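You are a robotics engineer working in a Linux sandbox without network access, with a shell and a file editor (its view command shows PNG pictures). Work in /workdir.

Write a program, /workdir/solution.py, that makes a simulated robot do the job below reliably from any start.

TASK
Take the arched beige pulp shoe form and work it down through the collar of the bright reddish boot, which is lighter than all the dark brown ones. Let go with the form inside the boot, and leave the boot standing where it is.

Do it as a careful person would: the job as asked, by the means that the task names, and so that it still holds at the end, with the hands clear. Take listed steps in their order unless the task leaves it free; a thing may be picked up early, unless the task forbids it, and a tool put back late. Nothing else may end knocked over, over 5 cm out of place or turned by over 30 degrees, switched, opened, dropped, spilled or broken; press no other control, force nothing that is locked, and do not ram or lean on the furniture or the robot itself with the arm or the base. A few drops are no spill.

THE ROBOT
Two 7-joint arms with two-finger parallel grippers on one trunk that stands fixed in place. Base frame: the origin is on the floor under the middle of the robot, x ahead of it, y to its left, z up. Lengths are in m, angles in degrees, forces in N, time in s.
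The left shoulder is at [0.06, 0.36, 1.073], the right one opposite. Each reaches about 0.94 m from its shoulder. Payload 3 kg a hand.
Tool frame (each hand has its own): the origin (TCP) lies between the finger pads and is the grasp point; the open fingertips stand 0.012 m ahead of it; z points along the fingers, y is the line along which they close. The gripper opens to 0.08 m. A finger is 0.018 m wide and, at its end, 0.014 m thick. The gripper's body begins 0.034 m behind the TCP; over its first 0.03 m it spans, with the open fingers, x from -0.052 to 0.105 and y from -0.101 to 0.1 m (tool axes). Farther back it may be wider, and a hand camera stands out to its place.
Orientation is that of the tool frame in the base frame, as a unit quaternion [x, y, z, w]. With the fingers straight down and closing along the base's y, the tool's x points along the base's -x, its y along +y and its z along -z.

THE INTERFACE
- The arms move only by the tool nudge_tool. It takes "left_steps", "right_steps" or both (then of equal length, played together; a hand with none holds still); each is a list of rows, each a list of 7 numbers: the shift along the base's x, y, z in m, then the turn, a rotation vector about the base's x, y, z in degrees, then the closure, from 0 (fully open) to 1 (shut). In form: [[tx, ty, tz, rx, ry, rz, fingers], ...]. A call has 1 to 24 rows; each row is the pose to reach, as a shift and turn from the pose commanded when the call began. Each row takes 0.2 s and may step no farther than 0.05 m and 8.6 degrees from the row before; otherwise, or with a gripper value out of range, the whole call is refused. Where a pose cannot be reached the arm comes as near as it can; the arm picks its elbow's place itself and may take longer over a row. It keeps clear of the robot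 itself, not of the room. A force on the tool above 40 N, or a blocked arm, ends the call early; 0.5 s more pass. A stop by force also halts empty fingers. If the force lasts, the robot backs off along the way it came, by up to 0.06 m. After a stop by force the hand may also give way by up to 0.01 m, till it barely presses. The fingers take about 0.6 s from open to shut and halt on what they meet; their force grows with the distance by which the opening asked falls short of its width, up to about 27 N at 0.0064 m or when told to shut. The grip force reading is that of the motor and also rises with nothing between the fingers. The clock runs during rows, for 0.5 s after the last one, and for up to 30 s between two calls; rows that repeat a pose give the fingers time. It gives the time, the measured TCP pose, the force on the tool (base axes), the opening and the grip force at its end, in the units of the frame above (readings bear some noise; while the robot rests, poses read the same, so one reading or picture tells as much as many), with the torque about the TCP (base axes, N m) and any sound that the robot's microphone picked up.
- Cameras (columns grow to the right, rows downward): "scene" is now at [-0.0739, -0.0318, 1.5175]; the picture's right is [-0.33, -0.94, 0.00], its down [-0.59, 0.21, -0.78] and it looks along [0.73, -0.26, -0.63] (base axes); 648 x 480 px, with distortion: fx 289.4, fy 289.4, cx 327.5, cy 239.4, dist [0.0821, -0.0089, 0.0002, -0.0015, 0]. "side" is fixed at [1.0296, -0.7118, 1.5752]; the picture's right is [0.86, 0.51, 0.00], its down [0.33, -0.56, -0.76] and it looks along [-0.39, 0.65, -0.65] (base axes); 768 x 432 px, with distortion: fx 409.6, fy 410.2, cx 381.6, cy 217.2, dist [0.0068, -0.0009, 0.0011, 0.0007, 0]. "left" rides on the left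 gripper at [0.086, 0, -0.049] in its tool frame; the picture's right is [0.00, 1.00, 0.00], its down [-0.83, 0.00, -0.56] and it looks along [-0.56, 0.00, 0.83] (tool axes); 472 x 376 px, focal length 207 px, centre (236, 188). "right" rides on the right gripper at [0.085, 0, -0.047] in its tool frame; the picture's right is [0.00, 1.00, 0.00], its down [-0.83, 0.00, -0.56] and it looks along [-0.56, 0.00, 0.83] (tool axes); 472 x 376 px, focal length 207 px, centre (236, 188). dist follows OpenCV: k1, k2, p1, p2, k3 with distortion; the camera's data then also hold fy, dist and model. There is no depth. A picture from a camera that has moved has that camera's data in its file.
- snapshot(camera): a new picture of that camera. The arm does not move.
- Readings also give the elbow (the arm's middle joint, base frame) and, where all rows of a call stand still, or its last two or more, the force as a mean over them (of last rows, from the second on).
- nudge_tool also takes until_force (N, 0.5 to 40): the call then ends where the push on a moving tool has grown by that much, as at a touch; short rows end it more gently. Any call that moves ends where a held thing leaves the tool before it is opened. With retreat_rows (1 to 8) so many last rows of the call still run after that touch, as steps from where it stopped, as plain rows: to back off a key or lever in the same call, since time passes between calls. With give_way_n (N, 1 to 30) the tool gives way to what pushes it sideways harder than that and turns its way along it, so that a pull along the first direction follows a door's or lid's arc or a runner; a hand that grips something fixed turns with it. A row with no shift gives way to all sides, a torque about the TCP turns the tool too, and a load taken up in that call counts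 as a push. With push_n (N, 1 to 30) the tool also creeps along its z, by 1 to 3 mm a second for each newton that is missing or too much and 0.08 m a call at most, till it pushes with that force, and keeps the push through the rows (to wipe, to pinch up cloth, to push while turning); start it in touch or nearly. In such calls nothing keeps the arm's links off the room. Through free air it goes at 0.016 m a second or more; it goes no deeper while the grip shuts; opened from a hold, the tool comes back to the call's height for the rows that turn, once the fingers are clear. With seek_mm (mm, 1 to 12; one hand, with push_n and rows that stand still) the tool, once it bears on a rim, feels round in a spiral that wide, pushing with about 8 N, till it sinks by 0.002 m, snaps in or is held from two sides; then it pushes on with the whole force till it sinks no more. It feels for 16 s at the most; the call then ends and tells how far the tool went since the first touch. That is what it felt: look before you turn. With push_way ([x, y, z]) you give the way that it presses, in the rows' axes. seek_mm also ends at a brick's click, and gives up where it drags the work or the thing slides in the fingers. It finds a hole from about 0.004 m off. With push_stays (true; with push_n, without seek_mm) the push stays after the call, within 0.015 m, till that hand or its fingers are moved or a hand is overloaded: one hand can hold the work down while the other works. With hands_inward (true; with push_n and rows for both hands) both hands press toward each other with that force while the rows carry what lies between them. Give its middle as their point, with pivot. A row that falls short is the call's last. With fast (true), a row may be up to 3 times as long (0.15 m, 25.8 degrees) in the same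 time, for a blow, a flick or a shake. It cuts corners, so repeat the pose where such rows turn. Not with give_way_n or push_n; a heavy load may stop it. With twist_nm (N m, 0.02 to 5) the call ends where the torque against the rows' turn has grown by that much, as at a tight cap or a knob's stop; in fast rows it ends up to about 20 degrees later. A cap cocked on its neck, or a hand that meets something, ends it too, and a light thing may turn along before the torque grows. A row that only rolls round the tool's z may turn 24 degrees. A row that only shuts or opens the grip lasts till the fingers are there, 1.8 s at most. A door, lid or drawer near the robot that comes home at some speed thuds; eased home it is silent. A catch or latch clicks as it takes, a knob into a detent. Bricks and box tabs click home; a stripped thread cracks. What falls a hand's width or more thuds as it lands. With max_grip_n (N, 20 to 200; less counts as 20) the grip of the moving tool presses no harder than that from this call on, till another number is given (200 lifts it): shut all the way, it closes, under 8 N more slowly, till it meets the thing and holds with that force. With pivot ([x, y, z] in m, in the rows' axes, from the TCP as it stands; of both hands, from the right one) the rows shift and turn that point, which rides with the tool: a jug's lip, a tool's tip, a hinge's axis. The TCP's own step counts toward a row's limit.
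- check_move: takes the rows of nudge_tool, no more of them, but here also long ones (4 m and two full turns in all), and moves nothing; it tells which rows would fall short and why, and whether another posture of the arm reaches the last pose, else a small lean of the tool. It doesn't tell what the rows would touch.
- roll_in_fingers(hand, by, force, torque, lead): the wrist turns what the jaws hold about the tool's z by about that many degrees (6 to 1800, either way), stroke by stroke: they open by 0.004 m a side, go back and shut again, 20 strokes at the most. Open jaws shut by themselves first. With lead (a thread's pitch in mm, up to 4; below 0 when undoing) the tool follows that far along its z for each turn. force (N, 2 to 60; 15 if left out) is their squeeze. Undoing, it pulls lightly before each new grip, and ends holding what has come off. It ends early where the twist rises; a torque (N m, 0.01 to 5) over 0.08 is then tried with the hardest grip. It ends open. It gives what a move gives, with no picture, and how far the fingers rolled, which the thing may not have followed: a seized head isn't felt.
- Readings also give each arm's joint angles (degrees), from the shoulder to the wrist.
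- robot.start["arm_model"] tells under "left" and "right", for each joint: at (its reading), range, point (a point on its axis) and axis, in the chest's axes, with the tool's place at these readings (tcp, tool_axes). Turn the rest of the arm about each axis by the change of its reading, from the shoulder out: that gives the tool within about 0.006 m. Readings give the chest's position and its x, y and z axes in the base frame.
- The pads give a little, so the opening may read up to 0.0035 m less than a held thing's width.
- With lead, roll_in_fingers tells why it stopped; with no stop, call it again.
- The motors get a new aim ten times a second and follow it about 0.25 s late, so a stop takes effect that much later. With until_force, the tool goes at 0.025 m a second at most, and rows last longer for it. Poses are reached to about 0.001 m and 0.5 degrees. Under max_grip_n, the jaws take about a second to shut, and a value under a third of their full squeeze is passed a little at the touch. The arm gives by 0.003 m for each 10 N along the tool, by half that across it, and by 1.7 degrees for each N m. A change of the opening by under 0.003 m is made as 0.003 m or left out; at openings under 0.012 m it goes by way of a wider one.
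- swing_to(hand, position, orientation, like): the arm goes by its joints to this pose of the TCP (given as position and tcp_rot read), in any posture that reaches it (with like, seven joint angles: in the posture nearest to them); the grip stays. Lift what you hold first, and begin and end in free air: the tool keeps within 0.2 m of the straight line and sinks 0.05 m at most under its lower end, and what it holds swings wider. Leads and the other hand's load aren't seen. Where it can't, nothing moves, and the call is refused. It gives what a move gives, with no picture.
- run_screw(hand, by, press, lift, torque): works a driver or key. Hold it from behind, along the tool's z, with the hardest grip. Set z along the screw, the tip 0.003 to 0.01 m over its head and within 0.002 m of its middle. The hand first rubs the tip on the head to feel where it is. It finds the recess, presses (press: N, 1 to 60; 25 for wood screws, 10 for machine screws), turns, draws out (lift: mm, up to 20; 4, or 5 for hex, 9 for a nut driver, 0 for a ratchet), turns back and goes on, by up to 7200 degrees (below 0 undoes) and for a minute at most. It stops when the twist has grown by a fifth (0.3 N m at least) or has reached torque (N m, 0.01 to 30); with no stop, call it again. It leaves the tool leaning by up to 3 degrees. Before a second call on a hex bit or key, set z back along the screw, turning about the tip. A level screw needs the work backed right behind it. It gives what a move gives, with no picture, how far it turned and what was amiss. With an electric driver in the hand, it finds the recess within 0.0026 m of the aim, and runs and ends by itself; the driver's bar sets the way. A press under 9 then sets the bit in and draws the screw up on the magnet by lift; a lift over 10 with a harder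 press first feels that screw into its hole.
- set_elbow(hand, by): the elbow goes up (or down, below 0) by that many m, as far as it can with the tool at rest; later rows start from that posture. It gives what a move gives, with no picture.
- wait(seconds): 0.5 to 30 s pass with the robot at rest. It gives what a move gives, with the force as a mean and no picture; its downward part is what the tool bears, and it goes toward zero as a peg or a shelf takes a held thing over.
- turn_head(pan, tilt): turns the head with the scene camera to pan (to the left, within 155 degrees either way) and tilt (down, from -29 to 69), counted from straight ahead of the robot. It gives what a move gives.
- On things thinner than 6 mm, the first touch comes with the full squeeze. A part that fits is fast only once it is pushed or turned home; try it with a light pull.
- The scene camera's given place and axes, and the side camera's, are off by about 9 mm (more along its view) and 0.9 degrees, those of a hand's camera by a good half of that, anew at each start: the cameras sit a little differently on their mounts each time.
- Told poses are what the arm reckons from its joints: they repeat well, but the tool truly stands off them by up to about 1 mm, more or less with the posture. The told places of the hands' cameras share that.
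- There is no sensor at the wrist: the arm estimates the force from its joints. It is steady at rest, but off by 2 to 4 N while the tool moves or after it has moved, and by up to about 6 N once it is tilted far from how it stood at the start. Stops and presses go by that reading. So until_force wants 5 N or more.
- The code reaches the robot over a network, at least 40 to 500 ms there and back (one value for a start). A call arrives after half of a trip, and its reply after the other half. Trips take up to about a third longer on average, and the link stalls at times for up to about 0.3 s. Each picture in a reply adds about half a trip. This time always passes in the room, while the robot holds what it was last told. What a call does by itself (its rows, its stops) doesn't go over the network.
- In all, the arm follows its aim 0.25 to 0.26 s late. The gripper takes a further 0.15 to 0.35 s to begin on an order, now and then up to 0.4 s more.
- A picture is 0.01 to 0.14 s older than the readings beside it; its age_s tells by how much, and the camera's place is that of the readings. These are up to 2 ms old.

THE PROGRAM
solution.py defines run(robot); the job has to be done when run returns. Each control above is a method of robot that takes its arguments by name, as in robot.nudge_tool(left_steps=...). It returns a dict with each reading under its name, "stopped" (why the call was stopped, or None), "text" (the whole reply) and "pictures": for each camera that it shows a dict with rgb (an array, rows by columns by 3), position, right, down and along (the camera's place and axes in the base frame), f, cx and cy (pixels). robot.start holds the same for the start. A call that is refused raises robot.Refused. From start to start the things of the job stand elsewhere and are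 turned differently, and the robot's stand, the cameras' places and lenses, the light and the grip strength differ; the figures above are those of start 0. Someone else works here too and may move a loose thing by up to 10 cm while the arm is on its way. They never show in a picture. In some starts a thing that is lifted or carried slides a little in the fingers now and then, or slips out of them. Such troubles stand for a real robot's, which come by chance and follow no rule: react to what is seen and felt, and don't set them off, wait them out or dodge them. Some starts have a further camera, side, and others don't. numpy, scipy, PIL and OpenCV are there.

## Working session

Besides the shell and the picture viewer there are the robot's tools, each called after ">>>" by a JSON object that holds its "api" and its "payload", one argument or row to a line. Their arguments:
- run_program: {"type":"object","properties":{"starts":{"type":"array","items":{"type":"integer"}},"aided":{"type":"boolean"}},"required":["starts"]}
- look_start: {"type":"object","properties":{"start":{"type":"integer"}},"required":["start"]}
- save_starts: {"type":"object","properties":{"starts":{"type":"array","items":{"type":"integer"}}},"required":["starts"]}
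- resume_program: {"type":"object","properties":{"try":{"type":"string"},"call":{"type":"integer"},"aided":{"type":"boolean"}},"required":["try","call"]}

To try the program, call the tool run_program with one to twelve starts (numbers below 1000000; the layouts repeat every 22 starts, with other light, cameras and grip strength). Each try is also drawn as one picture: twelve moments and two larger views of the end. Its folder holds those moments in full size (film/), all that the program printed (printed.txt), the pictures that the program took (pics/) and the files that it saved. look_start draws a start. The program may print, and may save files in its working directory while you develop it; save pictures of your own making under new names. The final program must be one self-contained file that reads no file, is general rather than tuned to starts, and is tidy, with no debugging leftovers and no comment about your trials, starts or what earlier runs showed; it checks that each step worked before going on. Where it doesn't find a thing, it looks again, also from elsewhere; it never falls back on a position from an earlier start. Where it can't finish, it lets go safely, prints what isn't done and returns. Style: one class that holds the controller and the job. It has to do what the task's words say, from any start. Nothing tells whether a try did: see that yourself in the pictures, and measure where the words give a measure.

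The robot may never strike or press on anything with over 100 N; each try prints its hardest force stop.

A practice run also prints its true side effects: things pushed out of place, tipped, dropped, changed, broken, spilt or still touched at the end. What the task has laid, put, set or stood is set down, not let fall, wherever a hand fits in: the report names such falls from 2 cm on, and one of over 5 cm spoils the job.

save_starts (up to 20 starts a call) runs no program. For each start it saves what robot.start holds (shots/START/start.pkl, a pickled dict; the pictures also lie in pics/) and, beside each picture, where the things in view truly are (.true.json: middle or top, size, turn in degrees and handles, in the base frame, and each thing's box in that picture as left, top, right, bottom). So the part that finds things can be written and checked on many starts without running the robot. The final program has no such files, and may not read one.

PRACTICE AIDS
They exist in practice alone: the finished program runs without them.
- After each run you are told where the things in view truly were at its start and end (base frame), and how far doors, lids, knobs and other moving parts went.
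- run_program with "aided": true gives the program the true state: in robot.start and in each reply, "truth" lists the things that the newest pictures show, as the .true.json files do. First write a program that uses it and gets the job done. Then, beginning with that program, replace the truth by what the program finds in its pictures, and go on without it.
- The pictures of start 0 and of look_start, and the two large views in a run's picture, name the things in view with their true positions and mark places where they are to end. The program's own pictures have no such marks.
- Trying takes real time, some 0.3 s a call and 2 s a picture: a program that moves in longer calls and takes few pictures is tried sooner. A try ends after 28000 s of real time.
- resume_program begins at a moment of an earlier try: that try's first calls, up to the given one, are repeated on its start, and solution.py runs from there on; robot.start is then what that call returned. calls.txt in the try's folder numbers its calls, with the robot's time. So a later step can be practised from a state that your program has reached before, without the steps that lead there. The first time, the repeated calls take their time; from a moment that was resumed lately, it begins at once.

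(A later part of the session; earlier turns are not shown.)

```bash
cd /workdir && ls && cat build.sh && wc -l src/*.py && cat src/b_job.py
```

```text
adopt.py
aided.py
boot_model.npz
build.sh
cal008.pkl
clear.py
common.py
exp.py
feas.py
fitboot.py
fitform.py
fitform2.py
fitlib.py
form_model.npz
geo.py
kin.py
m_a.pkl
m_b.pkl
m_c.pkl
m_d.pkl
mont.py
o1
o2
old
old_vision.py
pics
refit.py
runs
sdf.npy
sheet.py
shots
solution.py
src
start0
stats.py
t1.py
t10.py
t11.py
t12.py
t13.py
t14.py
t2.py
t3.py
t4.py
t5.py
t6.py
t7.py
t8.py
t9.py
tl.py
#!/bin/bash
cd /workdir
if [ "$1" = final ]; then cat src/a_vision.py src/b_job.py > solution.py; else cat src/a_vision.py src/b_job.py src/c_dev.py $2 > solution.py; fi
python3 -c "import ast;ast.parse(open('solution.py').read())" && wc -l solution.py
  393 src/a_vision.py
  399 src/b_job.py
   53 src/c_dev.py
   20 src/d_lat.py
  865 total


# The job

SIDE = {'left': 1, 'right': -1}
OPEN, AJAR, FREE, LOOSE, SLACK, SHUT = 0.0, 0.55, 0.8, 0.84, 0.87, 1.0
GENTLY = {'step': 0.005, 'degrees': 3, 'until_force': 7}
CLEAR_HEIGHT = 0.27  # So high over the bench, the hand passes over all boots.
ATTEMPTS = 5
# What the camera aims at, from how far, and from which sides and elevations.
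TOURS = {'boot': ([-0.04, 0, 0.13], 0.28, ((75, 35), (0, 40), (0, 78), (-75, 35))),
         'form': ([0, 0, 0.04], 0.26, ((55, 45), (-30, 50), (10, 68)))}
LOOKOUTS = ((0.75, -0.05, 0.8), (0.75, -0.4, 0.8), (0.75, 0.25, 0.8))
# The form's way (as for `hanging`) from over the boot, toe first through the collar and curling in under
# the instep: the usual one, and a flatter and a steeper one for where the arm's reach asks for them.
CURL = [(-33, 195, 47.5), (-33, 183, 41.5), (-30, 179, 39.5)]
WAYS_IN = ([(-81, 381, 61), (-81, 336, 61), (-60, 302, 61), (-42, 273, 60.5), (-30, 251, 60), (-26, 230, 58.5),
            (-29, 212, 54.5), *CURL],
           [(-110, 378, 51), (-110, 333, 51), (-83, 302, 51), (-51, 273, 55), (-35, 251, 57), (-29, 230, 56.5),
            (-30, 212, 53.5), *CURL],
           [(-52, 381, 71), (-52, 336, 71), (-39, 298, 71), (-35, 270, 65), (-29, 251, 61), (-26, 230, 58.5),
            (-29, 212, 54.5), *CURL])
# The fingers' closure and their way from there on. They slacken so that the toe settles on the insole, take
# a new hold, work the toe forward, lower the loose tongue, and slide the form on into the vamp.
WAY_DOWN = ((SLACK, [(-34, 179, 39.5), (-36, 184, 37.5)]),
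            (SHUT, [(-36, 184, 37.5), (-34, 185.5, 37), (-31, 185, 36.5), (-28, 183.5, 36.5)]),
            (LOOSE, [(-33, 183.5, 36.5), (-46, 175, 45.5), (-60, 164, 53.5), (-70, 157, 56.5), (-76, 155, 56.5),
                     (-60, 153, 56.5), (-44, 151, 56.5)]))


def hanging(x, z, pitch):
    """The form's pose in the boot, toe down by `pitch`, with its pinch point at x and z (mm)."""
    return shift(x / 1000, 0, z / 1000) @ turn('y', pitch) @ shift(*-PINCH)


def pinch(side, roll):
    """The tool's pose on the form: the fingers along the tongue, rolled in its plane, the camera on either side."""
    return shift(*PINCH) @ turn('y', -46.5) @ turn('z', 90 * side) @ turn('x', 180) @ turn('y', roll)


def require(condition, trouble):
    if not condition:
        raise RuntimeError(trouble)


class ShoeFormJob:
    """Drives the robot through the job. A step that fails raises RuntimeError, and the job is taken up afresh."""

    def __init__(self, robot):
        self.robot, self.state, self.hand = robot, robot.start, 'right'
        self.closure = dict.fromkeys(SIDE, OPEN)
        self.cameras = {hand: new_camera(robot.start['pictures'][hand]) for hand in SIDE}
        self.landmarks = {hand: [] for hand in SIDE}
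        views = [self.view(hand, robot.start) for hand in SIDE]
        self.guesses = {name: detect(name, views) for name in SURFACES}
        self.form = self.boot = self.form_home = self.grasp = self.planned_grasp = None

    # Moving

    def tool_of(self, hand):
        turned = Rotation.from_quat(self.state[hand + '_tcp_rot']).as_rotvec()
        return offset([*self.state[hand + '_position'], *turned])

    @property
    def tool(self):
        return self.tool_of(self.hand)

    @property
    def holding(self):
        return self.closure[self.hand] == SHUT and self.state[self.hand + '_finger_gap'] > 0.0012

    def shoulder(self, hand):
        return np.add(self.robot.start['chest position'], self.robot.start['arm_model'][hand]['point'][0])

    def wrist(self, pose):
        """Where the wrist is, from the shoulder, with the tool at this pose."""
        return apply(pose, [0, 0, -0.207]) - self.shoulder(self.hand)

    def spare_reach(self, pose):
        wrist = self.wrist(pose)
        return 0.719 - np.hypot(wrist @ pose[:3, 2], np.linalg.norm(np.cross(wrist, pose[:3, 2])) - 0.088)

    def within_reach(self, pose):
        inward = shift(*0.01 * turn('z', heading(-self.wrist(pose)))[:3, 0])
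        while self.spare_reach(pose) < 0.02 and np.linalg.norm(self.wrist(pose)[:2]) > 0.3:
            pose = inward @ pose
        return pose

    def winding(self, pose, joint=-45):
        """The tool's twist at this pose, and how far that winds the arm's last joint from the given angle."""
        middle = heading(self.wrist(pose)) + 180 + SIDE[self.hand] * joint
        wound = (twist_and_lean(pose)[0] - middle + 180) % 360 - 180
        return middle + wound, wound

    def swing(self, end, start=None, degrees=20):
        """Poses from the start, or from here, to the end that twist the way round which the last joint allows."""
        if start is None:
            start, first = self.tool, self.winding(self.tool, self.state[self.hand + '_joint angles'][6])[0]
        else:
            first = self.winding(start)[0]
        last = self.winding(end)[0]
        ends = ([*pose[:3, 3], twist, *twist_and_lean(pose)[1]] for pose, twist in ((start, first), (end, last)))
        rows = np.linspace(*ends, int(abs(last - first) / degrees) + 2)
        return [leaning_tool(row[:3], row[3], row[4:]) for row in rows[1:]]

    def steps(self, poses):
        now, closure = self.tool, self.closure[self.hand]
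        rows = [np.r_[(pose - now)[:3, 3], np.degrees(rotvec(pose @ np.linalg.inv(now))), closure] for pose in poses]
        return {self.hand + '_steps': np.array(rows).tolist()}

    def move(self, poses, step=0.04, degrees=8, **options):
        """Goes through the poses, and tells whether the tool arrived."""
        path = [self.tool]
        for end in poses:
            start = path[-1]
            way = np.r_[relative(start, end)[:3, 3], rotvec(relative(start, end))]
            count = int(max(distance(start, end) / step, angle(start, end) / degrees)) + 1
            path += [start @ offset(way * (index + 1) / count) for index in range(count)]
        for first in range(1, len(path), 20):
            part = path[first:first + 20]
            self.state = self.robot.nudge_tool(**self.steps(part), **options)
            if self.state['stopped'] or distance(part[-1], self.tool) > 0.005 or angle(part[-1], self.tool) > 2.5:
                return False
        return True

    def grip(self, closure, pose):
        self.closure[self.hand] = closure
        self.move([pose] * 5)

    def rise(self):
        lack = self.boot.pose[2, 3] + CLEAR_HEIGHT - self.tool[2, 3] if self.boot else 0
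        if lack > 0.01:
            self.move([self.within_reach(raised(self.tool, lack))], step=0.02)

    def travel(self, pose):
        self.rise()
        return self.move(self.swing(pose))

    def park(self):
        pose = leaning_tool((0.48, 0.48 * SIDE[self.hand], 1.22), 180 - 20 * SIDE[self.hand])
        if distance(pose, self.tool) > 0.02:
            self.travel(pose)

    def work_with(self, hand):
        self.hand = 'left' if hand == 'right' else 'right'
        self.park()
        self.hand = hand

    # Looking

    def view(self, hand, reply):
        view = new_view(reply['pictures'][hand], self.cameras[hand])
        finger = FINGER + [0, self.state[hand + '_finger_gap'] / 2, 0]
        for side in (-1, 1):
            hide(view, hull(view, self.tool_of(hand), finger * [1, side, 1]), 3 if self.landmarks[hand] else 12)
        return view

    def look(self):
        return self.view(self.hand, self.robot.snapshot(camera=self.hand))

    def look_at(self, target, away, around, elevation):
        """A view of the target, lower if the reach needs it; `around` counts from the side toward the shoulder."""
        facing = shift(*target) @ turn('z', heading(self.shoulder(self.hand) - target) + around)
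        for lowered in range(elevation, min(elevation, 44) - 1, -3):
            camera = facing @ turn('y', -lowered) @ shift(away, 0, 0)
            pose = camera @ turn('y', 55.8) @ turn('x', 180) @ shift(-0.086, 0, 0.049)
            if self.boot:
                pose[2, 3] = max(pose[2, 3], self.boot.pose[2, 3] + CLEAR_HEIGHT)
            if self.spare_reach(pose) > -0.02:
                break
        self.travel(self.within_reach(pose))
        return self.look()

    def measure(self, name, guess):
        """Views the thing from several sides, which also tells where the camera sits; None if it is not there."""
        point, away, sides = TOURS[name]
        camera, landmarks = self.cameras[self.hand], self.landmarks[self.hand]
        for _ in range(3):
            sightings = []
            for side in sides:
                seen = spot(name, self.look_at(apply(guess, point), away, *side), guess, LOOSE_SLACK)
                if seen:
                    sightings += seen.sightings
                    guess = shift(*seen.pose[:3, 3]) @ turn('z', heading(seen.pose[:3, 0]))
            if len(sightings) < 2:
                return None
            thing, mount = new_thing(guess, STANDING_SLACK[name], sightings=sightings), camera.mount.copy()
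            views = [seen.view for seen in sightings]
            for spreads, reach in (((30, 10, 3, 1, 0.6), 4), ((2, 1, 0.6), 3), ((2, 1, 0.6, 0.6), 3)):
                adjust(landmarks + [thing], camera, spreads)
                resight(thing, name, views, reach)
            if len(views) >= len(sides) - 1 and thing.support > FAIR_SUPPORT:
                landmarks.append(thing)
                return thing
            camera.mount = mount
            if landmarks:
                adjust(landmarks)
        return None

    def find(self, name):
        """Measures the thing where it was last seen, or else looks for it along the whole bench."""
        for lookout in (None, *LOOKOUTS):
            if lookout:
                self.guesses[name] = detect(name, [self.look_at(lookout, 0.5, around, 55) for around in (35, -35)])
            for guess in self.guesses[name][:2]:
                thing = self.measure(name, guess)
                if thing and (name == 'form' or is_light(thing.pose, [seen.view for seen in thing.sightings])):
                    self.guesses[name] = [thing.pose]
                    return thing
        raise RuntimeError(f'the {name} is nowhere to be seen standing on the bench')

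    def check_place(self, name, thing, view, point, tolerance):
        """Makes sure that the view shows the thing where it was measured, and gives that sighting."""
        seen = spot(name, view, thing.pose, SLIDING_SLACK)
        if seen:
            self.guesses[name] = [seen.pose]
        require(seen and distance(seen.pose, thing.pose, point) < tolerance, f'the {name} is not where it was measured')
        return seen.sightings

    def check_form(self):
        self.form.sightings += self.check_place('form', self.form, self.look(), PINCH, 0.005)
        adjust(self.landmarks[self.hand], self.cameras[self.hand])

    def check_grasp(self):
        """Measures how the form sits in the fingers, and gives the view with the form blanked out."""
        require(self.holding, 'the form is not in the fingers')
        view, seat, best = self.look(), np.linalg.inv(self.planned_grasp), None
        for slide, roll in lattice([0, 0.006], [0, -10, 10, -20, 20]).reshape(-1, 2):
            held = trace(new_thing(self.tool @ shift(0, 0, slide) @ turn('y', roll), HELD_SLACK, seat), 'form', view)
            if not best or held.support > best.support + 0.05:
                best = held
            if best.support > SURE_SUPPORT:
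                break
        require(best.support > FAIR_SUPPORT, 'the form does not sit in the fingers as it should')
        grasp = relative(best.pose, self.tool)
        slid, turned = distance(grasp, self.planned_grasp), angle(grasp, self.planned_grasp)
        self.grasp = grasp if slid > 0.004 or turned > 2 else self.planned_grasp
        require(slid < 0.008 and turned < 9, 'the form has shifted in the fingers')
        hide(view, silhouette(view, 'form', best.pose), 3)
        return view

    # Handling

    def plan(self, routes, most_roll):
        """The easiest grasp that lets the hand take the form along one of the routes, with that route; or None."""
        options = []
        for side, roll in lattice([-1, 1], range(-most_roll, most_roll + 1, 5)).reshape(-1, 2):
            grasp = pinch(side, roll)
            for rank, route in enumerate(routes):
                poses = [pose @ grasp for pose in (self.form.pose, raised(self.form.pose, 0.04), *route)]
                spare = min(map(self.spare_reach, poses))
                wound = max(abs(self.winding(pose)[1]) for pose in poses)
                if spare > 0.002:
                    cost = (roll / 12) ** 2 + 0.04 / spare + max(0, wound - 140) / 10 + 0.4 * side + 0.5 * (rank > 0)
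                    options.append((cost, grasp, route, poses))
        for _, grasp, route, poses in sorted(options, key=lambda option: option[0])[:15]:
            near = poses[0] @ shift(0, 0, -0.05)
            way = [*self.swing(raised(near, 0.1), degrees=90), near, *poses[:2], *self.swing(poses[2], poses[1], 60)]
            try:
                if 'would fall short' not in self.robot.check_move(**self.steps(way + poses[3:]))['text']:
                    return grasp, route
            except self.robot.Refused:
                continue
        return None

    def take_form(self, grasp):
        self.travel(raised(self.form.pose @ grasp @ shift(0, 0, -0.05), 0.1))
        self.check_form()
        self.closure[self.hand] = AJAR
        require(self.move([self.form.pose @ grasp @ shift(0, 0, -0.05)], step=0.02), 'the hand did not reach the form')
        self.check_form()
        way = [self.form.pose @ grasp @ shift(0, 0, back) for back in (-0.04, 0)]
        require(self.move(way, step=0.012), 'the fingers did not reach the tongue')
        self.grasp = self.planned_grasp = grasp
        self.grip(SHUT, self.tool)
        if self.holding:
            self.move([raised(self.tool, 0.04)], step=0.01)
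        self.check_grasp()

    def carry(self, pose):
        """Takes the form up and over to this pose, and tells whether it arrived."""
        end, start = pose @ self.grasp, self.tool
        start[:2, 3] += 0.2 * (end - start)[:2, 3]
        start[2, 3] = max(start[2, 3], end[2, 3] - 0.05)
        return self.move([start], step=0.03) and self.move(self.swing(end), step=0.03)

    def set_down(self, pose):
        """Stands the form on the bench at this pose, and lets go."""
        if np.linalg.norm((pose @ self.grasp - self.tool)[:2, 3]) > 0.06:
            self.carry(raised(pose, 0.16))
        self.move(self.swing(raised(pose, 0.025) @ self.grasp), step=0.02)
        self.move([raised(pose, -0.001) @ self.grasp], **GENTLY)
        self.guesses['form'] = [pose]
        self.back_off()

    def back_off(self):
        self.grip(AJAR, self.tool)
        self.move([self.tool @ shift(0, 0, -0.05)], step=0.015)
        self.closure[self.hand] = OPEN
        self.rise()

    def bring_form_nearer(self):
        """Stands the form where it was first found, pointing away from the right shoulder, which eases the reach."""
        goal = shift(*self.form_home) @ turn('z', heading(self.form_home - self.shoulder('right')))
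        plan = self.plan([[raised(goal, 0.04), goal]], 30)
        if not plan:
            self.work_with('left')
            self.form = self.find('form')
            plan = self.plan([[raised(goal, 0.04), goal]], 30)
        require(plan, 'neither hand reaches the form')
        self.take_form(plan[0])
        self.set_down(goal)
        self.work_with('right')
        self.form = self.find('form')

    def work_in(self, route):
        """Works the form down through the collar, and tells whether it passed. If not, it is drawn out again."""
        require(self.move([pose @ self.grasp for pose in route[:2]], **GENTLY), 'the form did not get to the collar')
        self.check_grasp()
        poses = [pose @ self.grasp for pose in route]
        if self.move(poses[2:4], **GENTLY) and self.move(poses[4:], **GENTLY) and self.holding:
            return True
        require(self.holding, 'the form is not in the fingers')
        nearest = np.argmin([distance(pose, self.tool) for pose in poses])
        self.move(poses[:max(nearest, 1)][::-1], step=0.008, degrees=4)
        return False

    def lay_down(self):
        """Lays the form on the insole, as far forward as it goes with little force."""
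        grasp = self.planned_grasp @ turn('y', np.degrees(rotvec(relative(self.planned_grasp, self.grasp))[1]))
        for closure, way in WAY_DOWN:
            first, *others = (self.boot.pose @ hanging(*pose) @ grasp for pose in way)
            self.grip(closure, first)
            if not self.move(others, **GENTLY) and closure != SHUT:
                break

    def leave_collar(self):
        """Lets go and goes up, opening wide only once the fingers are over the rim."""
        self.grip(FREE, shift(*-0.004 * self.boot.pose[:3, 0]) @ self.tool)
        self.move([raised(self.tool, 0.04)], step=0.01)
        self.closure[self.hand] = OPEN
        self.rise()

    def let_go(self):
        if self.boot and distance(self.tool, self.boot.pose @ shift(*COLLAR)) < 0.11:
            self.leave_collar()
        elif self.holding:
            self.set_down(self.form.pose)
        elif self.closure[self.hand] != OPEN:
            self.back_off()

    def put_form_in(self):
        self.form = self.find('form')
        if self.form_home is None:
            self.form_home = self.form.pose[:3, 3]
        ways = [[hanging(*pose) for pose in way] for way in WAYS_IN]
        routes = [[self.boot.pose @ pose for pose in way] for way in ways]
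        plan = self.plan(routes, 15)
        if not plan:
            self.bring_form_nearer()
            plan = self.plan(routes, 20)
        require(plan, 'the hand cannot reach into the boot with the form')
        way = next(way for way, route in zip(ways, routes) if route is plan[1])
        self.take_form(plan[0])
        for ahead, aside in ((0, 0), (0.002, 0.002), (0.002, -0.002)):
            route = [self.boot.pose @ shift(ahead, aside, 0) @ pose for pose in way]
            arrived = self.carry(route[0])
            self.check_place('boot', self.boot, self.check_grasp(), COLLAR, 0.008)
            require(arrived, 'the hand did not get over the boot')
            if self.work_in(route):
                self.lay_down()
                self.leave_collar()
                return
        raise RuntimeError('the form does not pass the collar')

    def run(self):
        done = False
        for attempts_left in range(ATTEMPTS, -1, -1):
            try:
                self.work_with('right')
                self.boot = self.find('boot')
                done = self.grasp is not None and form_in_collar(self.boot)
                if done or not attempts_left:
                    break
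                self.put_form_in()
            except (RuntimeError, self.robot.Refused) as trouble:
                print(f'Setback: {trouble}.')
                self.let_go()
        self.park()
        if not done:
            print('Not done: the form was not seen inside the standing boot.')
        elif form_over_rim(self.boot):
            print('Not quite done: the form is in the boot, but its tongue stands over the rim.')
        else:
            print('Done: the form lies in the boot.')


def run(robot):
    ShoeFormJob(robot).run()
```

```bash
cd /workdir && cat src/a_vision.py
```

```text
"""Pinches the pulp shoe form by its tongue and works it down into the reddish boot.

Both things are found by fitting the outlines of their shapes to the hand cameras' pictures.
Poses are 4 x 4 matrices, lengths are in m and angles in degrees unless a table says otherwise.
The frames of the form and the boot lie under their middles, with x toward the toe and z up.
"""
from types import SimpleNamespace

import cv2
import numpy as np
from numpy.lib.stride_tricks import sliding_window_view
from scipy.interpolate import CubicSpline
from scipy.ndimage import gaussian_filter1d, maximum_filter
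from scipy.spatial import cKDTree
from scipy.spatial.transform import Rotation


# Poses

def shift(x, y, z):
    pose = np.eye(4)
    pose[:3, 3] = x, y, z
    return pose


def turn(axis, degrees):
    pose = np.eye(4)
    pose[:3, :3] = Rotation.from_euler(axis, degrees, degrees=True).as_matrix()
    return pose


def offset(vector):
    """The pose for a shift followed by a rotation vector in radians."""
    pose = shift(*vector[:3])
    pose[:3, :3] = cv2.Rodrigues(np.array(vector[3:], float))[0]
    return pose


def raised(pose, height):
    return shift(0, 0, height) @ pose


def apply(pose, points):
    return np.asarray(points) @ pose[:3, :3].T + pose[:3, 3]


def relative(frame, pose):
    return np.linalg.solve(frame, pose)


def rotvec(pose):
    return Rotation.from_matrix(pose[:3, :3]).as_rotvec()


def heading(vector):
    return np.degrees(np.arctan2(vector[1], vector[0]))


def distance(first, second, point=(0, 0, 0)):
    return np.linalg.norm(apply(first, point) - apply(second, point))


def angle(first, second):
    return np.degrees(np.linalg.norm(rotvec(relative(first, second))))


def leaning_tool(position, twist, lean=(0, 0, 0)):
    """The tool pointing down, twisted about the vertical and then leant by a level rotation vector."""
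    return offset([*position, *lean]) @ turn('z', twist) @ turn('x', 180)


def twist_and_lean(pose):
    axis = np.cross([0, 0, -1], pose[:3, 2])
    lean = axis / max(np.linalg.norm(axis), 1e-9) * np.arccos(np.clip(-pose[2, 2], -1, 1))
    return heading(Rotation.from_rotvec(-lean).apply(pose[:3, 0])), lean


def lattice(*axes):
    return np.stack(np.meshgrid(*axes, indexing='ij'), -1)


def ramp(values, low, high):
    return np.clip((values - low) / (high - low), 0, 1)


# Shapes

# Arches of the form from tongue to toe (mm): foot x, ridge x, half width, ridge z, foot z, two exponents.
FORM_ARCHES = [
    [-24.4, -80.0, 32.0, 94.5, 2.7, 0.49, 0.79],
    [-23.1, -61.0, 33.9, 76.5, 4.2, 0.33, 0.85],
    [-16.1, -38.1, 33.2, 62.5, 2.9, 0.41, 0.88],
    [-4.3, -5.7, 32.0, 50.1, 2.7, 0.50, 0.91],
    [12.9, 29.6, 30.7, 42.4, 3.0, 0.59, 0.92],
    [33.7, 60.3, 29.2, 35.0, 4.0, 0.60, 0.88],
    [65.4, 75.6, 26.1, 23.0, 5.8, 0.60, 0.85],
    [75.8, 80.9, 19.0, 12.6, 8.2, 0.61, 0.84]]
# Rings of the boot from sole to rim (mm): z, back x, front x, half width, taper, middle y, skew, exponent.
BOOT_RINGS = [
    [0.0, -126.2, 110.6, 43.4, 0.30, 1.4, -6.3, 0.75],
    [12.0, -129.7, 127.8, 47.4, 0.27, 0.9, -6.5, 0.76],
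    [26.0, -131.2, 131.8, 46.6, 0.24, 0.4, -6.6, 0.77],
    [42.0, -129.5, 129.3, 43.6, 0.20, 0.0, -6.4, 0.79],
    [56.0, -131.8, 120.0, 42.8, 0.16, 0.2, -5.1, 0.80],
    [68.0, -132.0, 85.1, 38.8, 0.10, 0.3, -2.7, 0.83],
    [80.0, -130.2, 43.4, 37.9, 0.03, 0.1, -0.9, 0.86],
    [98.0, -126.6, 14.5, 39.4, 0.00, -0.2, 0.0, 0.89],
    [120.0, -123.5, -0.7, 39.2, 0.00, -0.3, 0.1, 0.92],
    [145.0, -124.4, -6.3, 39.2, 0.00, -0.2, 0.1, 0.93],
    [165.2, -128.0, -6.7, 38.3, 0.00, -0.2, -0.1, 0.93]]
PINCH = np.array([-0.0705, 0, 0.0835])  # Where the form's tongue is pinched.
COLLAR = np.array([-0.0675, 0, 0.168])  # The middle of the boot's opening.
# Corners of a finger in the tool's frame, with y counted from its pad.
FINGER = np.array([(side * x, y, z) for side in (-1, 1) for x, y, z in (
    (9, 0, 12), (9, 11, 12), (9, 0, -8), (26, 28, -26), (26, 6, -50), (26, 34, -50))]) / 1000


def power(values, exponent):
    return np.sign(values) * np.abs(values) ** exponent


def loft(table, count):
    spline = CubicSpline(np.arange(len(table)), table, bc_type='natural')
    return spline(np.linspace(0, len(table) - 1, count)).T[:, :, None]


def form_surface():
    foot_x, ridge_x, width, ridge_z, foot_z, sweep, exponent = loft(FORM_ARCHES, 29)
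    across = np.linspace(-np.pi / 2, np.pi / 2, 41)
    around = (np.pi / 2 * np.sin(across) + across) / 2
    rise = np.abs(np.cos(around)) ** exponent
    return np.stack([foot_x + (ridge_x - foot_x) * rise ** sweep, width * power(np.sin(around), exponent),
                     foot_z + (ridge_z - foot_z) * rise], -1) / 1000


def boot_surface():
    z, back, front, width, taper, middle, skew, exponent = loft(BOOT_RINGS, 31)
    around = np.linspace(0, 2 * np.pi, 61)
    along, across = power(np.cos(around), exponent), power(np.sin(around), exponent)
    return np.stack([(back + front + (front - back) * along) / 2,
                     width * across * (1 + taper * along) + middle + skew * along,
                     z + ramp(z, 120, z[-1]) * (1.6 * along + 7.9 * along ** 2)], -1) / 1000


SURFACES = {'form': form_surface(), 'boot': boot_surface()}
LOWEST_EDGE = {'form': -0.01, 'boot': 0.014}  # The lugs and the shadow of the sole give no clean outline.


# Pictures

def tints(rgb):
    """Redness and yellowness, free of brightness."""
    return -np.diff(np.log(rgb + 4.0), axis=-1)


def new_camera(picture):
    """What all pictures of a hand's camera share: the error of its given place, and its tint on the grey fingers."""
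    fingers = picture['rgb'][345:372, np.r_[30:130, 350:450]].astype(float)
    grey = (np.abs(tints(fingers)).max(-1) < 0.22) & (fingers[..., 1] >= np.median(fingers[..., 1]))
    return SimpleNamespace(mount=np.zeros(6), white=np.median(tints(fingers)[grey], 0) if grey.any() else 0)


def new_view(picture, camera):
    """A picture, with how much each pixel is like the form and the boot, and where nothing is known to block it."""
    told = shift(*picture['position'])
    told[:3, :3] = np.column_stack([picture['right'], picture['down'], picture['along']])
    rgb = cv2.GaussianBlur(picture['rgb'].astype(np.float32), (0, 0), 0.6)
    redness, yellowness = cv2.split((tints(rgb) - camera.white).astype(np.float32))
    reddish = ramp(redness, 0.12, 0.27) * ramp(yellowness, 0.25, 0.15)
    likeness = {'form': ramp(np.hypot(redness - 0.094, 0.75 * (yellowness - 0.105)), 0.09, 0.04),
                'boot': np.maximum(reddish, ramp(rgb.max(2), 71, 41))}
    return SimpleNamespace(camera=camera, told=told, focal=picture['f'], centre=[picture['cx'], picture['cy']], rgb=rgb,
                           reddish=reddish, likeness=likeness, free=np.pad(np.ones_like(reddish[3:-3, 3:-3]), 3))


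def project(view, pose, points):
    points = apply(relative(view.told @ offset(view.camera.mount), pose), points)
    return points[..., :2] / np.maximum(points[..., 2:], 0.02) * view.focal + view.centre


def sample(image, pixels):
    rows = (pixels - 0.5).reshape(len(pixels), -1, 2).astype(np.float32)
    values = cv2.remap(image, rows, None, cv2.INTER_LINEAR, borderMode=cv2.BORDER_REPLICATE)
    return values.reshape(pixels.shape[:-1] + image.shape[2:])


def hull(view, pose, points):
    corners = cv2.convexHull(project(view, pose, points).reshape(-1, 2).astype(np.int32))
    return cv2.fillConvexPoly(np.zeros(view.free.shape, np.uint8), corners, 1)


def hide(view, mask, margin):
    view.free[cv2.dilate(mask, np.ones((2 * margin + 1, 2 * margin + 1), np.uint8)) > 0] = 0


def silhouette(view, name, pose, scale=1):
    corners = np.round((project(view, pose, SURFACES[name]) * scale - 0.5) * 16).astype(np.int32)
    quads = np.stack([corners[:-1, :-1], corners[1:, :-1], corners[1:, 1:], corners[:-1, 1:]], 2)
    mask = np.zeros(np.multiply(view.free.shape, scale), np.uint8)
    for quad in quads.reshape(-1, 4, 2):
        cv2.fillConvexPoly(mask, quad, 1, 8, 4)
    return mask


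def outline(view, name, pose):
    """The shape's points on its outline, their pixels and the outward normals there; None if out of view."""
    contours = cv2.findContours(silhouette(view, name, pose, 3), cv2.RETR_EXTERNAL, cv2.CHAIN_APPROX_NONE)[0]
    if not contours or max(map(len, contours)) < 60:
        return None
    curve = gaussian_filter1d(max(contours, key=len)[:, 0].astype(float), 3, axis=0, mode='wrap')
    normals = (np.roll(curve, -4, 0) - np.roll(curve, 4, 0))[::6, ::-1] * [-1, 1]
    pixels = (curve[::6] + 0.5) / 3
    points = SURFACES[name].reshape(-1, 3)
    nearest = cKDTree(project(view, pose, points)).query(pixels)[1]
    return points[nearest], pixels, normals / (np.linalg.norm(normals, axis=1, keepdims=True) + 1e-9)


# Fitting shapes to pictures

def sigmas(*millimetres_and_degrees):
    return np.array(millimetres_and_degrees) * np.repeat([0.001, np.pi / 180], 3)


# How far a pose is likely to be off, along and about its own axes.
CAMERA_SLACK = sigmas(6, 6, 10, 0.6, 0.6, 0.6)
STANDING_SLACK = {'boot': sigmas(100, 100, 100, 0.2, 0.2, 60), 'form': sigmas(100, 100, 100, 1, 1, 60)}
SLIDING_SLACK = sigmas(100, 100, 0.3, 0.05, 0.05, 60)
LOOSE_SLACK = sigmas(20, 20, 20, 2, 2, 10)
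HELD_SLACK = sigmas(1, 0.7, 2, 2, 4, 1.5)
# Shares of a visible outline that lie on edges in the picture.
FAIR_SUPPORT, GOOD_SUPPORT, SURE_SUPPORT = 0.42, 0.55, 0.72
LIGHTER = 1.3  # The wanted boot against the dark ones.


def sight(view, name, pose, reach):
    """Matches the outline at this pose to edges within `reach` pixels; `support` tells how well it lies on them."""
    traced = outline(view, name, pose)
    if traced is None:
        return SimpleNamespace(view=view, points=np.zeros((0, 3)), normals=0, targets=0, support=0)
    points, pixels, normals = traced
    steps = np.arange(-reach - 6, reach + 6.1, 0.5)
    lines = pixels[:, None] + steps[:, None] * normals[:, None]
    slopes = np.linalg.norm(gaussian_filter1d(sample(view.rgb, lines), 1.5, axis=1, order=1), axis=2)
    windows = sliding_window_view(sample(view.likeness[name], lines), 25, axis=1)
    borders = windows[..., :11].max(2) - windows[..., 16:21].mean(2)
    before, here, after = slopes[:, 11:-13], slopes[:, 12:-12], slopes[:, 13:-11]
    steps, free = steps[12:-12], sample(view.free, lines[:, 12:-12]) > 0.5
    worth = (here > before) * (here >= after) * (borders > 0.45) * free * borders * here
    best = np.arange(len(points)), (worth * np.exp(-0.5 * (steps / reach) ** 2)).argmax(1)
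    found = steps[best[1]] + (after - before)[best] / np.maximum(4 * (2 * here - before - after)[best], 1e-6)
    visible = free[:, len(steps) // 2] & (points[:, 2] > LOWEST_EDGE[name])
    keep = visible & (worth[best] > 1.5)
    return SimpleNamespace(view=view, points=points[keep], normals=normals[keep],
                           targets=(project(view, pose, points) + found[:, None] * normals)[keep],
                           support=(np.abs(found[keep]) < 1.4).sum() / max(visible.sum(), 25))


def new_thing(frame, slack, seat=np.eye(4), sightings=()):
    """The form or the boot. Its pose is `frame`, moved by a `change` that is likely within `slack`, times `seat`."""
    return SimpleNamespace(frame=frame, slack=slack, seat=seat, change=np.zeros(6), pose=frame @ seat,
                           sightings=list(sightings), support=0)


def adjust(things, camera=None, spreads=(2, 1, 0.6, 0.6)):
    """Robust least squares for the things' poses, and for the camera's mount if given, from all their sightings."""
    def misses():
        for thing in things:
            thing.pose = thing.frame @ offset(thing.change) @ thing.seat
        return np.concatenate([((project(seen.view, thing.pose, seen.points) - seen.targets) * seen.normals).sum(1)
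                               for thing in things for seen in thing.sightings])

    blocks = [thing.change for thing in things] + ([camera.mount] if camera else [])
    weights = np.concatenate([thing.slack for thing in things] + ([CAMERA_SLACK] if camera else [])) ** -2
    now, slopes = misses(), []
    for block in blocks:
        for axis in range(6):
            block[axis] += 1e-5
            slopes.append((misses() - now) / 1e-5)
            block[axis] -= 1e-5
    slopes = np.array(slopes)
    for spread in spreads:
        trusted = slopes / (1 + (now / spread) ** 2)
        step = np.linalg.solve(trusted @ slopes.T + np.diag(weights), trusted @ now + weights * np.concatenate(blocks))
        for block, change in zip(blocks, step.reshape(-1, 6)):
            block -= change
        now = misses()


def resight(thing, name, views, reach):
    thing.sightings = [sight(view, name, thing.pose, reach) for view in views]
    thing.support = min(seen.support for seen in thing.sightings)


def trace(thing, name, view, reaches=(10, 6, 4, 3)):
    """Draws the thing's outline onto the edges in one view."""
    for reach in reaches:
        resight(thing, name, [view], reach)
        adjust([thing], spreads=(reach, reach / 2, reach / 4, reach / 6))
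    resight(thing, name, [view], 3)
    return thing


def contrast(view, name, pose, shifts):
    """For each shift of the pose, how much more the inside of its outline looks like the thing than the outside."""
    traced = outline(view, name, pose)
    if traced is None:
        return np.zeros(shifts.shape[:-1])
    points, _, normals = (part[::max(1, len(part) // 36)] for part in traced)
    pixels = project(view, np.eye(4), apply(pose, points) + shifts[..., None, :])
    probe = normals * 0.009 * view.focal / distance(view.told, pose)
    likeness = view.likeness[name]
    inside = np.minimum(sample(likeness, pixels - probe), sample(likeness, pixels - 2 * probe))
    return ((inside - sample(likeness, pixels + probe)) * sample(view.free, pixels)).mean(-1)


def search(name, views, guess, yaws, across, up=0.0):
    """Turns and slides the guessed pose about, and gives the best contrast with its pose."""
    level = np.arange(-across, across + 0.001, 0.01)
    shifts = lattice(level, level, np.arange(-up, up + 0.001, 0.015))
    results = []
    for yaw in yaws:
        pose = shift(*guess[:3, 3]) @ turn('z', yaw) @ shift(*-guess[:3, 3]) @ guess
        scores = [contrast(view, name, pose, shifts) for view in views]
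        total = np.mean(scores, 0)
        if len(views) > 1:
            total = (total + 3 * np.mean([maximum_filter(score, 3) for score in scores], 0)) / 4
        best = np.unravel_index(total.argmax(), total.shape)
        results.append((total[best], shift(*shifts[best]) @ pose))
    return max(results, key=lambda result: result[0])


def likely_places(name, views):
    """The six spots in front of the robot where the views agree best on the thing's colour."""
    spots = lattice(np.arange(0.4, 1.08, 0.015), np.arange(-0.8, 0.7, 0.015), np.arange(0.74, 0.94, 0.015))
    votes = 1
    for view in views:
        if name == 'boot':
            heat = cv2.GaussianBlur(view.reddish * view.rgb[..., 0] ** 2, (0, 0), 8)
        else:
            heat = view.likeness[name] * view.rgb[..., 0]
            heat = np.maximum(cv2.GaussianBlur(heat, (0, 0), 5) - cv2.GaussianBlur(heat, (0, 0), 16), 0)
        votes = votes * sample(heat * view.free, project(view, np.eye(4), spots))
    for _ in range(6):
        place = spots[np.unravel_index(votes.argmax(), votes.shape)]
        votes[np.linalg.norm((spots - place)[..., :2], axis=-1) < 0.09] = -1
        yield place


def is_light(boot, views):
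    """Whether the boot at this pose is clearly lighter than the other reddish and brown things in the views."""
    own, others = [], []
    for view in views:
        inside, leather = silhouette(view, 'boot', boot) > 0, view.reddish * view.free > 0.7
        own.extend(view.rgb[inside & leather, 0])
        others.extend(view.rgb[~inside & leather, 0])
    return len(own) > 60 and (len(others) < len(own) / 2 or np.median(own) > LIGHTER * np.median(others))


def detect(name, views):
    """Rough poses at which the standing form, or the light boot, may be in these views; the likeliest first."""
    found = []
    for place in likely_places(name, views):
        pose = search(name, views, raised(shift(*place), -0.05), range(0, 360, 20), 0.07, 0.045)[1]
        score, pose = search(name, views, pose, range(-15, 16, 5), 0.02, 0.03)
        score += np.mean([trace(new_thing(pose, LOOSE_SLACK), name, view, (6, 4, 3)).support for view in views])
        if score > 1 and (name == 'form' or is_light(pose, views)):
            found.append((score, pose))
    return [pose for _, pose in sorted(found, key=lambda result: -result[0])]


def spot(name, view, guess, slack):
    """The thing traced in one view, near the guess or else as far off as someone may have pushed it; or None."""
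    for yaws, across in (((-10, 0, 10), 0.03), (range(0, 360, 15), 0.14)):
        score, pose = search(name, [view], guess, yaws, across)
        thing = trace(new_thing(pose, slack), name, view)
        if score > 0.3 and thing.support > GOOD_SUPPORT:
            return thing
    return None


def form_in_collar(boot):
    """Whether the steepest of the boot's views shows the form in its collar."""
    view = min((seen.view for seen in boot.sightings), key=lambda view: view.told[2, 2])
    leather = np.average(view.rgb[..., 0], weights=silhouette(view, 'boot', boot.pose) * view.reddish + 1e-9)
    opening = hull(view, boot.pose, 0.85 * SURFACES['boot'][-1] + 0.15 * COLLAR)
    return (view.likeness['form'] * (view.rgb[..., 1] > 0.6 * leather) * opening).sum() > 100


def form_over_rim(boot):
    """Whether all of the boot's views agree on something beige above its rim."""
    spots = COLLAR + lattice(np.arange(-20, 21), np.arange(-10, 11), np.arange(2, 14)) * 0.003
    beige = [sample(seen.view.likeness['form'], project(seen.view, boot.pose, spots)) for seen in boot.sightings]
    return (np.min(beige, 0) > 0.5).sum() > 20
```

```bash
cd /workdir && cat src/c_dev.py && cat t5.py && cat tl.py
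```

```text
import pickle, time
LOG = open('log.txt', 'w')
def log(*a):
    print(' '.join(map(str, a)).replace('array', '').replace('  ', ' '), file=LOG, flush=True)
np.set_printoptions(suppress=True, linewidth=180, precision=1, legacy='1.25')
def _err(A, B):
    D = relative(A, B); return np.r_[D[:3, 3] * 1e3, np.degrees(rotvec(D))]
def _tpose(t):
    if 'boot' in t['name']: return shift(*t['centre']) @ turn('z', t['yaw']) @ shift(0, .0017, -.099)
    return shift(*t['centre']) @ turn('z', t['yaw']) @ shift(0, .0011, -.049) @ turn('x', .8)
NAMES = {'boot': 'reddish left boot', 'form': 'pulp shoe form'}
class Dev(ShoeFormJob):
    n = 0
    truth = {}
    def look(self):
        reply = self.robot.snapshot(camera=self.hand)
        self.truth = {**self.truth, **{t['name']: t for t in reply.get('truth', [])}}
        import sys
        who = sys._getframe(1).f_code.co_name.replace('_', '')
        pickle.dump(dict(pic=reply['pictures'][self.hand], st={k: v for k, v in reply.items() if k != 'pictures'}, state={k: v for k, v in self.state.items() if k != 'pictures'},
                         hand=self.hand, mount=self.cameras[self.hand].mount.copy(), white=self.cameras[self.hand].white, boot=self.boot and self.boot.pose, form=self.form and self.form.pose, grasp=self.grasp, planned=self.planned_grasp), open(f'v_{self.n:02d}_{who}.pkl', 'wb'))
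        self.n += 1
        return self.view(self.hand, reply)
    def move(self, poses, **o):
        ok = super().move(poses, **o)
        if not ok:
            import sys
            log('MISS', self.n, sys._getframe(1).f_code.co_name, str(self.state['stopped'])[:60], _err(poses[-1], self.tool), self.state[self.hand + '_ft_force'], self.state[self.hand + '_joint angles'], self.boot and relative(self.boot.pose, self.tool)[:3, 3] * 1e3)
        return ok
    def measure(self, name, guess):
        n = self.n; t = super().measure(name, guess)
        log('measure', name, self.hand, n, self.n, t and (t.pose[:3, 3] * 1e3, round(heading(t.pose[:3, 0]), 1), [round(s.support, 2) for s in t.sightings], self.cameras[self.hand].mount / sigmas(1, 1, 1, 1, 1, 1)))
        if t and self.truth: log('   err', [(k, _err(_tpose(self.truth[NAMES[k]]), x.pose)) for k, x in ((name, t),) + ((('boot', self.boot),) if name == 'form' else ())])
        return t
    def plan(self, routes, most):
        p = super().plan(routes, most); rolls = range(-30, 31, 5)
        log('plan', self.hand, p and ([(s, r) for s in (-1, 1) for r in rolls if np.allclose(pinch(s, r), p[0])], [i for i, r in enumerate(routes) if r is p[1]]))
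        return p
    def check_grasp(self):
        try:
            return super().check_grasp()
        finally:
            self.grasp is not None and log('grasp', self.n, self.state[self.hand + '_finger_gap'], _err(self.planned_grasp, self.grasp), self.truth and apply(self.tool @ np.linalg.inv(self.grasp), [0, -.0004, .049]) * 1e3 - np.multiply(self.truth[NAMES['form']]['centre'], 1e3))
    def lay_down(self):
        super().lay_down(); log('laid', relative(self.boot.pose, self.tool)[:3, 3] * 1e3)
    def run(self):
        super().run(); log('clock', self.state['clock'], 'looks', self.n, 'cpu', round(time.process_time()))


def run(robot):
    Dev(robot).run()
exec(open('tl.py').read())
for d in sorted(glob.glob('shots/*'))[int(sys.argv[1])::2]:
    st=pickle.load(open(f'{d}/start.pkl','rb')); T={t['name']:t for f in glob.glob(f'{d}/pics/*.true.json') for t in json.load(open(f))['things']}
    j=ShoeFormJob(SimpleNamespace(start=st)); o=[]
    for n,k in (('boot','reddish left boot'),('form','pulp shoe form')):
        P=tpose(T[k]); o.append([int(distance(P,g)<.04 and angle(P,g)<15) for g in j.guesses[n]])
    print(d[6:],*o,'' if o[0][:1]==o[1][:1]==[1] else 'BAD')
import pickle,glob,json,time,sys
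exec(open('src/a_vision.py').read()); exec(open('src/b_job.py').read())
np.set_printoptions(suppress=True,linewidth=180,precision=2,legacy='1.25')
def tpose(t):
    if 'boot' in t['name']: return shift(*t['centre'])@turn('z',t['yaw'])@shift(0,.0017,-.099)
    return shift(*t['centre'])@turn('z',t['yaw'])@shift(0,.0011,-.049)@turn('x',.8)
def tool(st,h='right'):
    T=shift(*st[h+'_position']); T[:3,:3]=Rotation.from_quat(st[h+'_tcp_rot']).as_matrix(); return T
def err(A,B):
    D=relative(A,B); return np.r_[D[:3,3]*1e3,np.degrees(rotvec(D))]
def draw(v,items,sc=2):
    im=cv2.resize(v.raw[:,:,::-1],None,fx=sc,fy=sc,interpolation=cv2.INTER_CUBIC)
    m=cv2.resize(v.free,None,fx=sc,fy=sc,interpolation=cv2.INTER_NEAREST)<.5; im[m]=(im[m]*.7+[60,0,60]).astype(np.uint8)
    for n,p in items:
        o=outline(v,n,p)
        for c in (o[1] if o else []): cv2.circle(im,tuple((c*sc-.5).round().astype(int)),0,(0,255,255))
    return im[::-1,::-1].copy()
def grid(ims,cols,f='pics/a.png'):
    ims=list(ims)
    while len(ims)%cols: ims.append(ims[0]*0)
    cv2.imwrite(f,np.vstack([np.hstack(ims[i:i+cols]) for i in range(0,len(ims),cols)]))
def reload(f,mount=None):
    D=pickle.load(open(f,'rb')); cam=SimpleNamespace(mount=D['mount'] if mount is None else mount,white=D['white'])
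    v=new_view(D['pic'],cam); h=D['hand']; v.tool=tool(D['state'],h); v.gap=D['state'][h+'_finger_gap']; v.D=D; v.raw=D['pic']['rgb']
    for s in (-1,1): hide(v,hull(v,v.tool,(FINGER+[0,v.gap/2,0])*[1,s,1]),3)
    return v
```

```bash
cd /workdir && export OMP_NUM_THREADS=1 && time (python3 t5.py 0 > o1 & python3 t5.py 1 > o2; wait); grep BAD o1 o2; wc -l o1 o2; head -20 o1; awk 'length>120' src/a_vision.py src/b_job.py
```

```text
  31 o1
  31 o2
  62 total
0 [1, 1, 1, 0] [1, 1] 
10 [1, 1, 1] [1, 1, 1, 1] 
12 [1, 1, 1, 1, 0] [1, 1] 
14 [1, 1] [1] 
16 [1, 1, 1, 1, 0] [1, 0] 
18 [1, 1, 1, 0, 0] [1, 1, 0] 
2 [1, 1] [1, 1] 
21 [1, 1, 1, 1] [1, 1] 
4 [1, 1] [1, 1] 
6 [1, 1, 1] [1, 1] 
70001 [1] [1] 
70003 [1, 1, 1, 1] [1, 1] 
70005 [1, 1, 0] [1] 
70007 [1, 1, 1, 1] [1, 1, 0] 
70009 [1, 1, 1, 0] [1, 0] 
70011 [1, 1, 1] [1, 1] 
70013 [1, 1, 0, 0] [1] 
70015 [1, 1] [1, 1] 
70017 [1, 1, 0] [1, 1] 
70019 [1, 1, 1, 1, 0] [1, 0, 0] 
real	1m46.365s
user	3m14.101s
sys	0m14.431s
```

```bash
cd /workdir && sed -i 's|len(others) < len(own) / 2|len(others) < len(own) / 4|' src/a_vision.py && ./build.sh && python3 -c "
import random
random.seed(5)
print([22*random.randint(5000,40000)+k for k in range(22)])
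print([22*random.randint(5000,40000)+k for k in range(22)])
print([22*random.randint(5000,40000)+k for k in range(22)])
print([22*random.randint(5000,40000)+k for k in range(22)])
"
```

```text
845 solution.py
[478280, 626913, 874194, 151803, 781334, 469067, 184762, 336145, 273226, 646039, 786290, 465509, 658978, 257017, 469494, 128913, 422482, 698473, 512970, 372523, 671504, 340119]
[213708, 310069, 751346, 292669, 300656, 112557, 117662, 411979, 420670, 349127, 350030, 527109, 562222, 396761, 405254, 371925, 393860, 662525, 540800, 141105, 630760, 708223]
[349272, 320057, 490360, 203899, 588460, 544483, 114868, 597175, 205180, 556895, 622346, 551287, 803144, 565303, 376412, 803829, 791312, 363941, 192188, 479377, 142976, 625657]
[692890, 136049, 713858, 637959, 652634, 123073, 762878, 177371, 370840, 393347, 281610, 464805, 776414, 606531, 848906, 621537, 866508, 471741, 777344, 265801, 639582, 536579]
```

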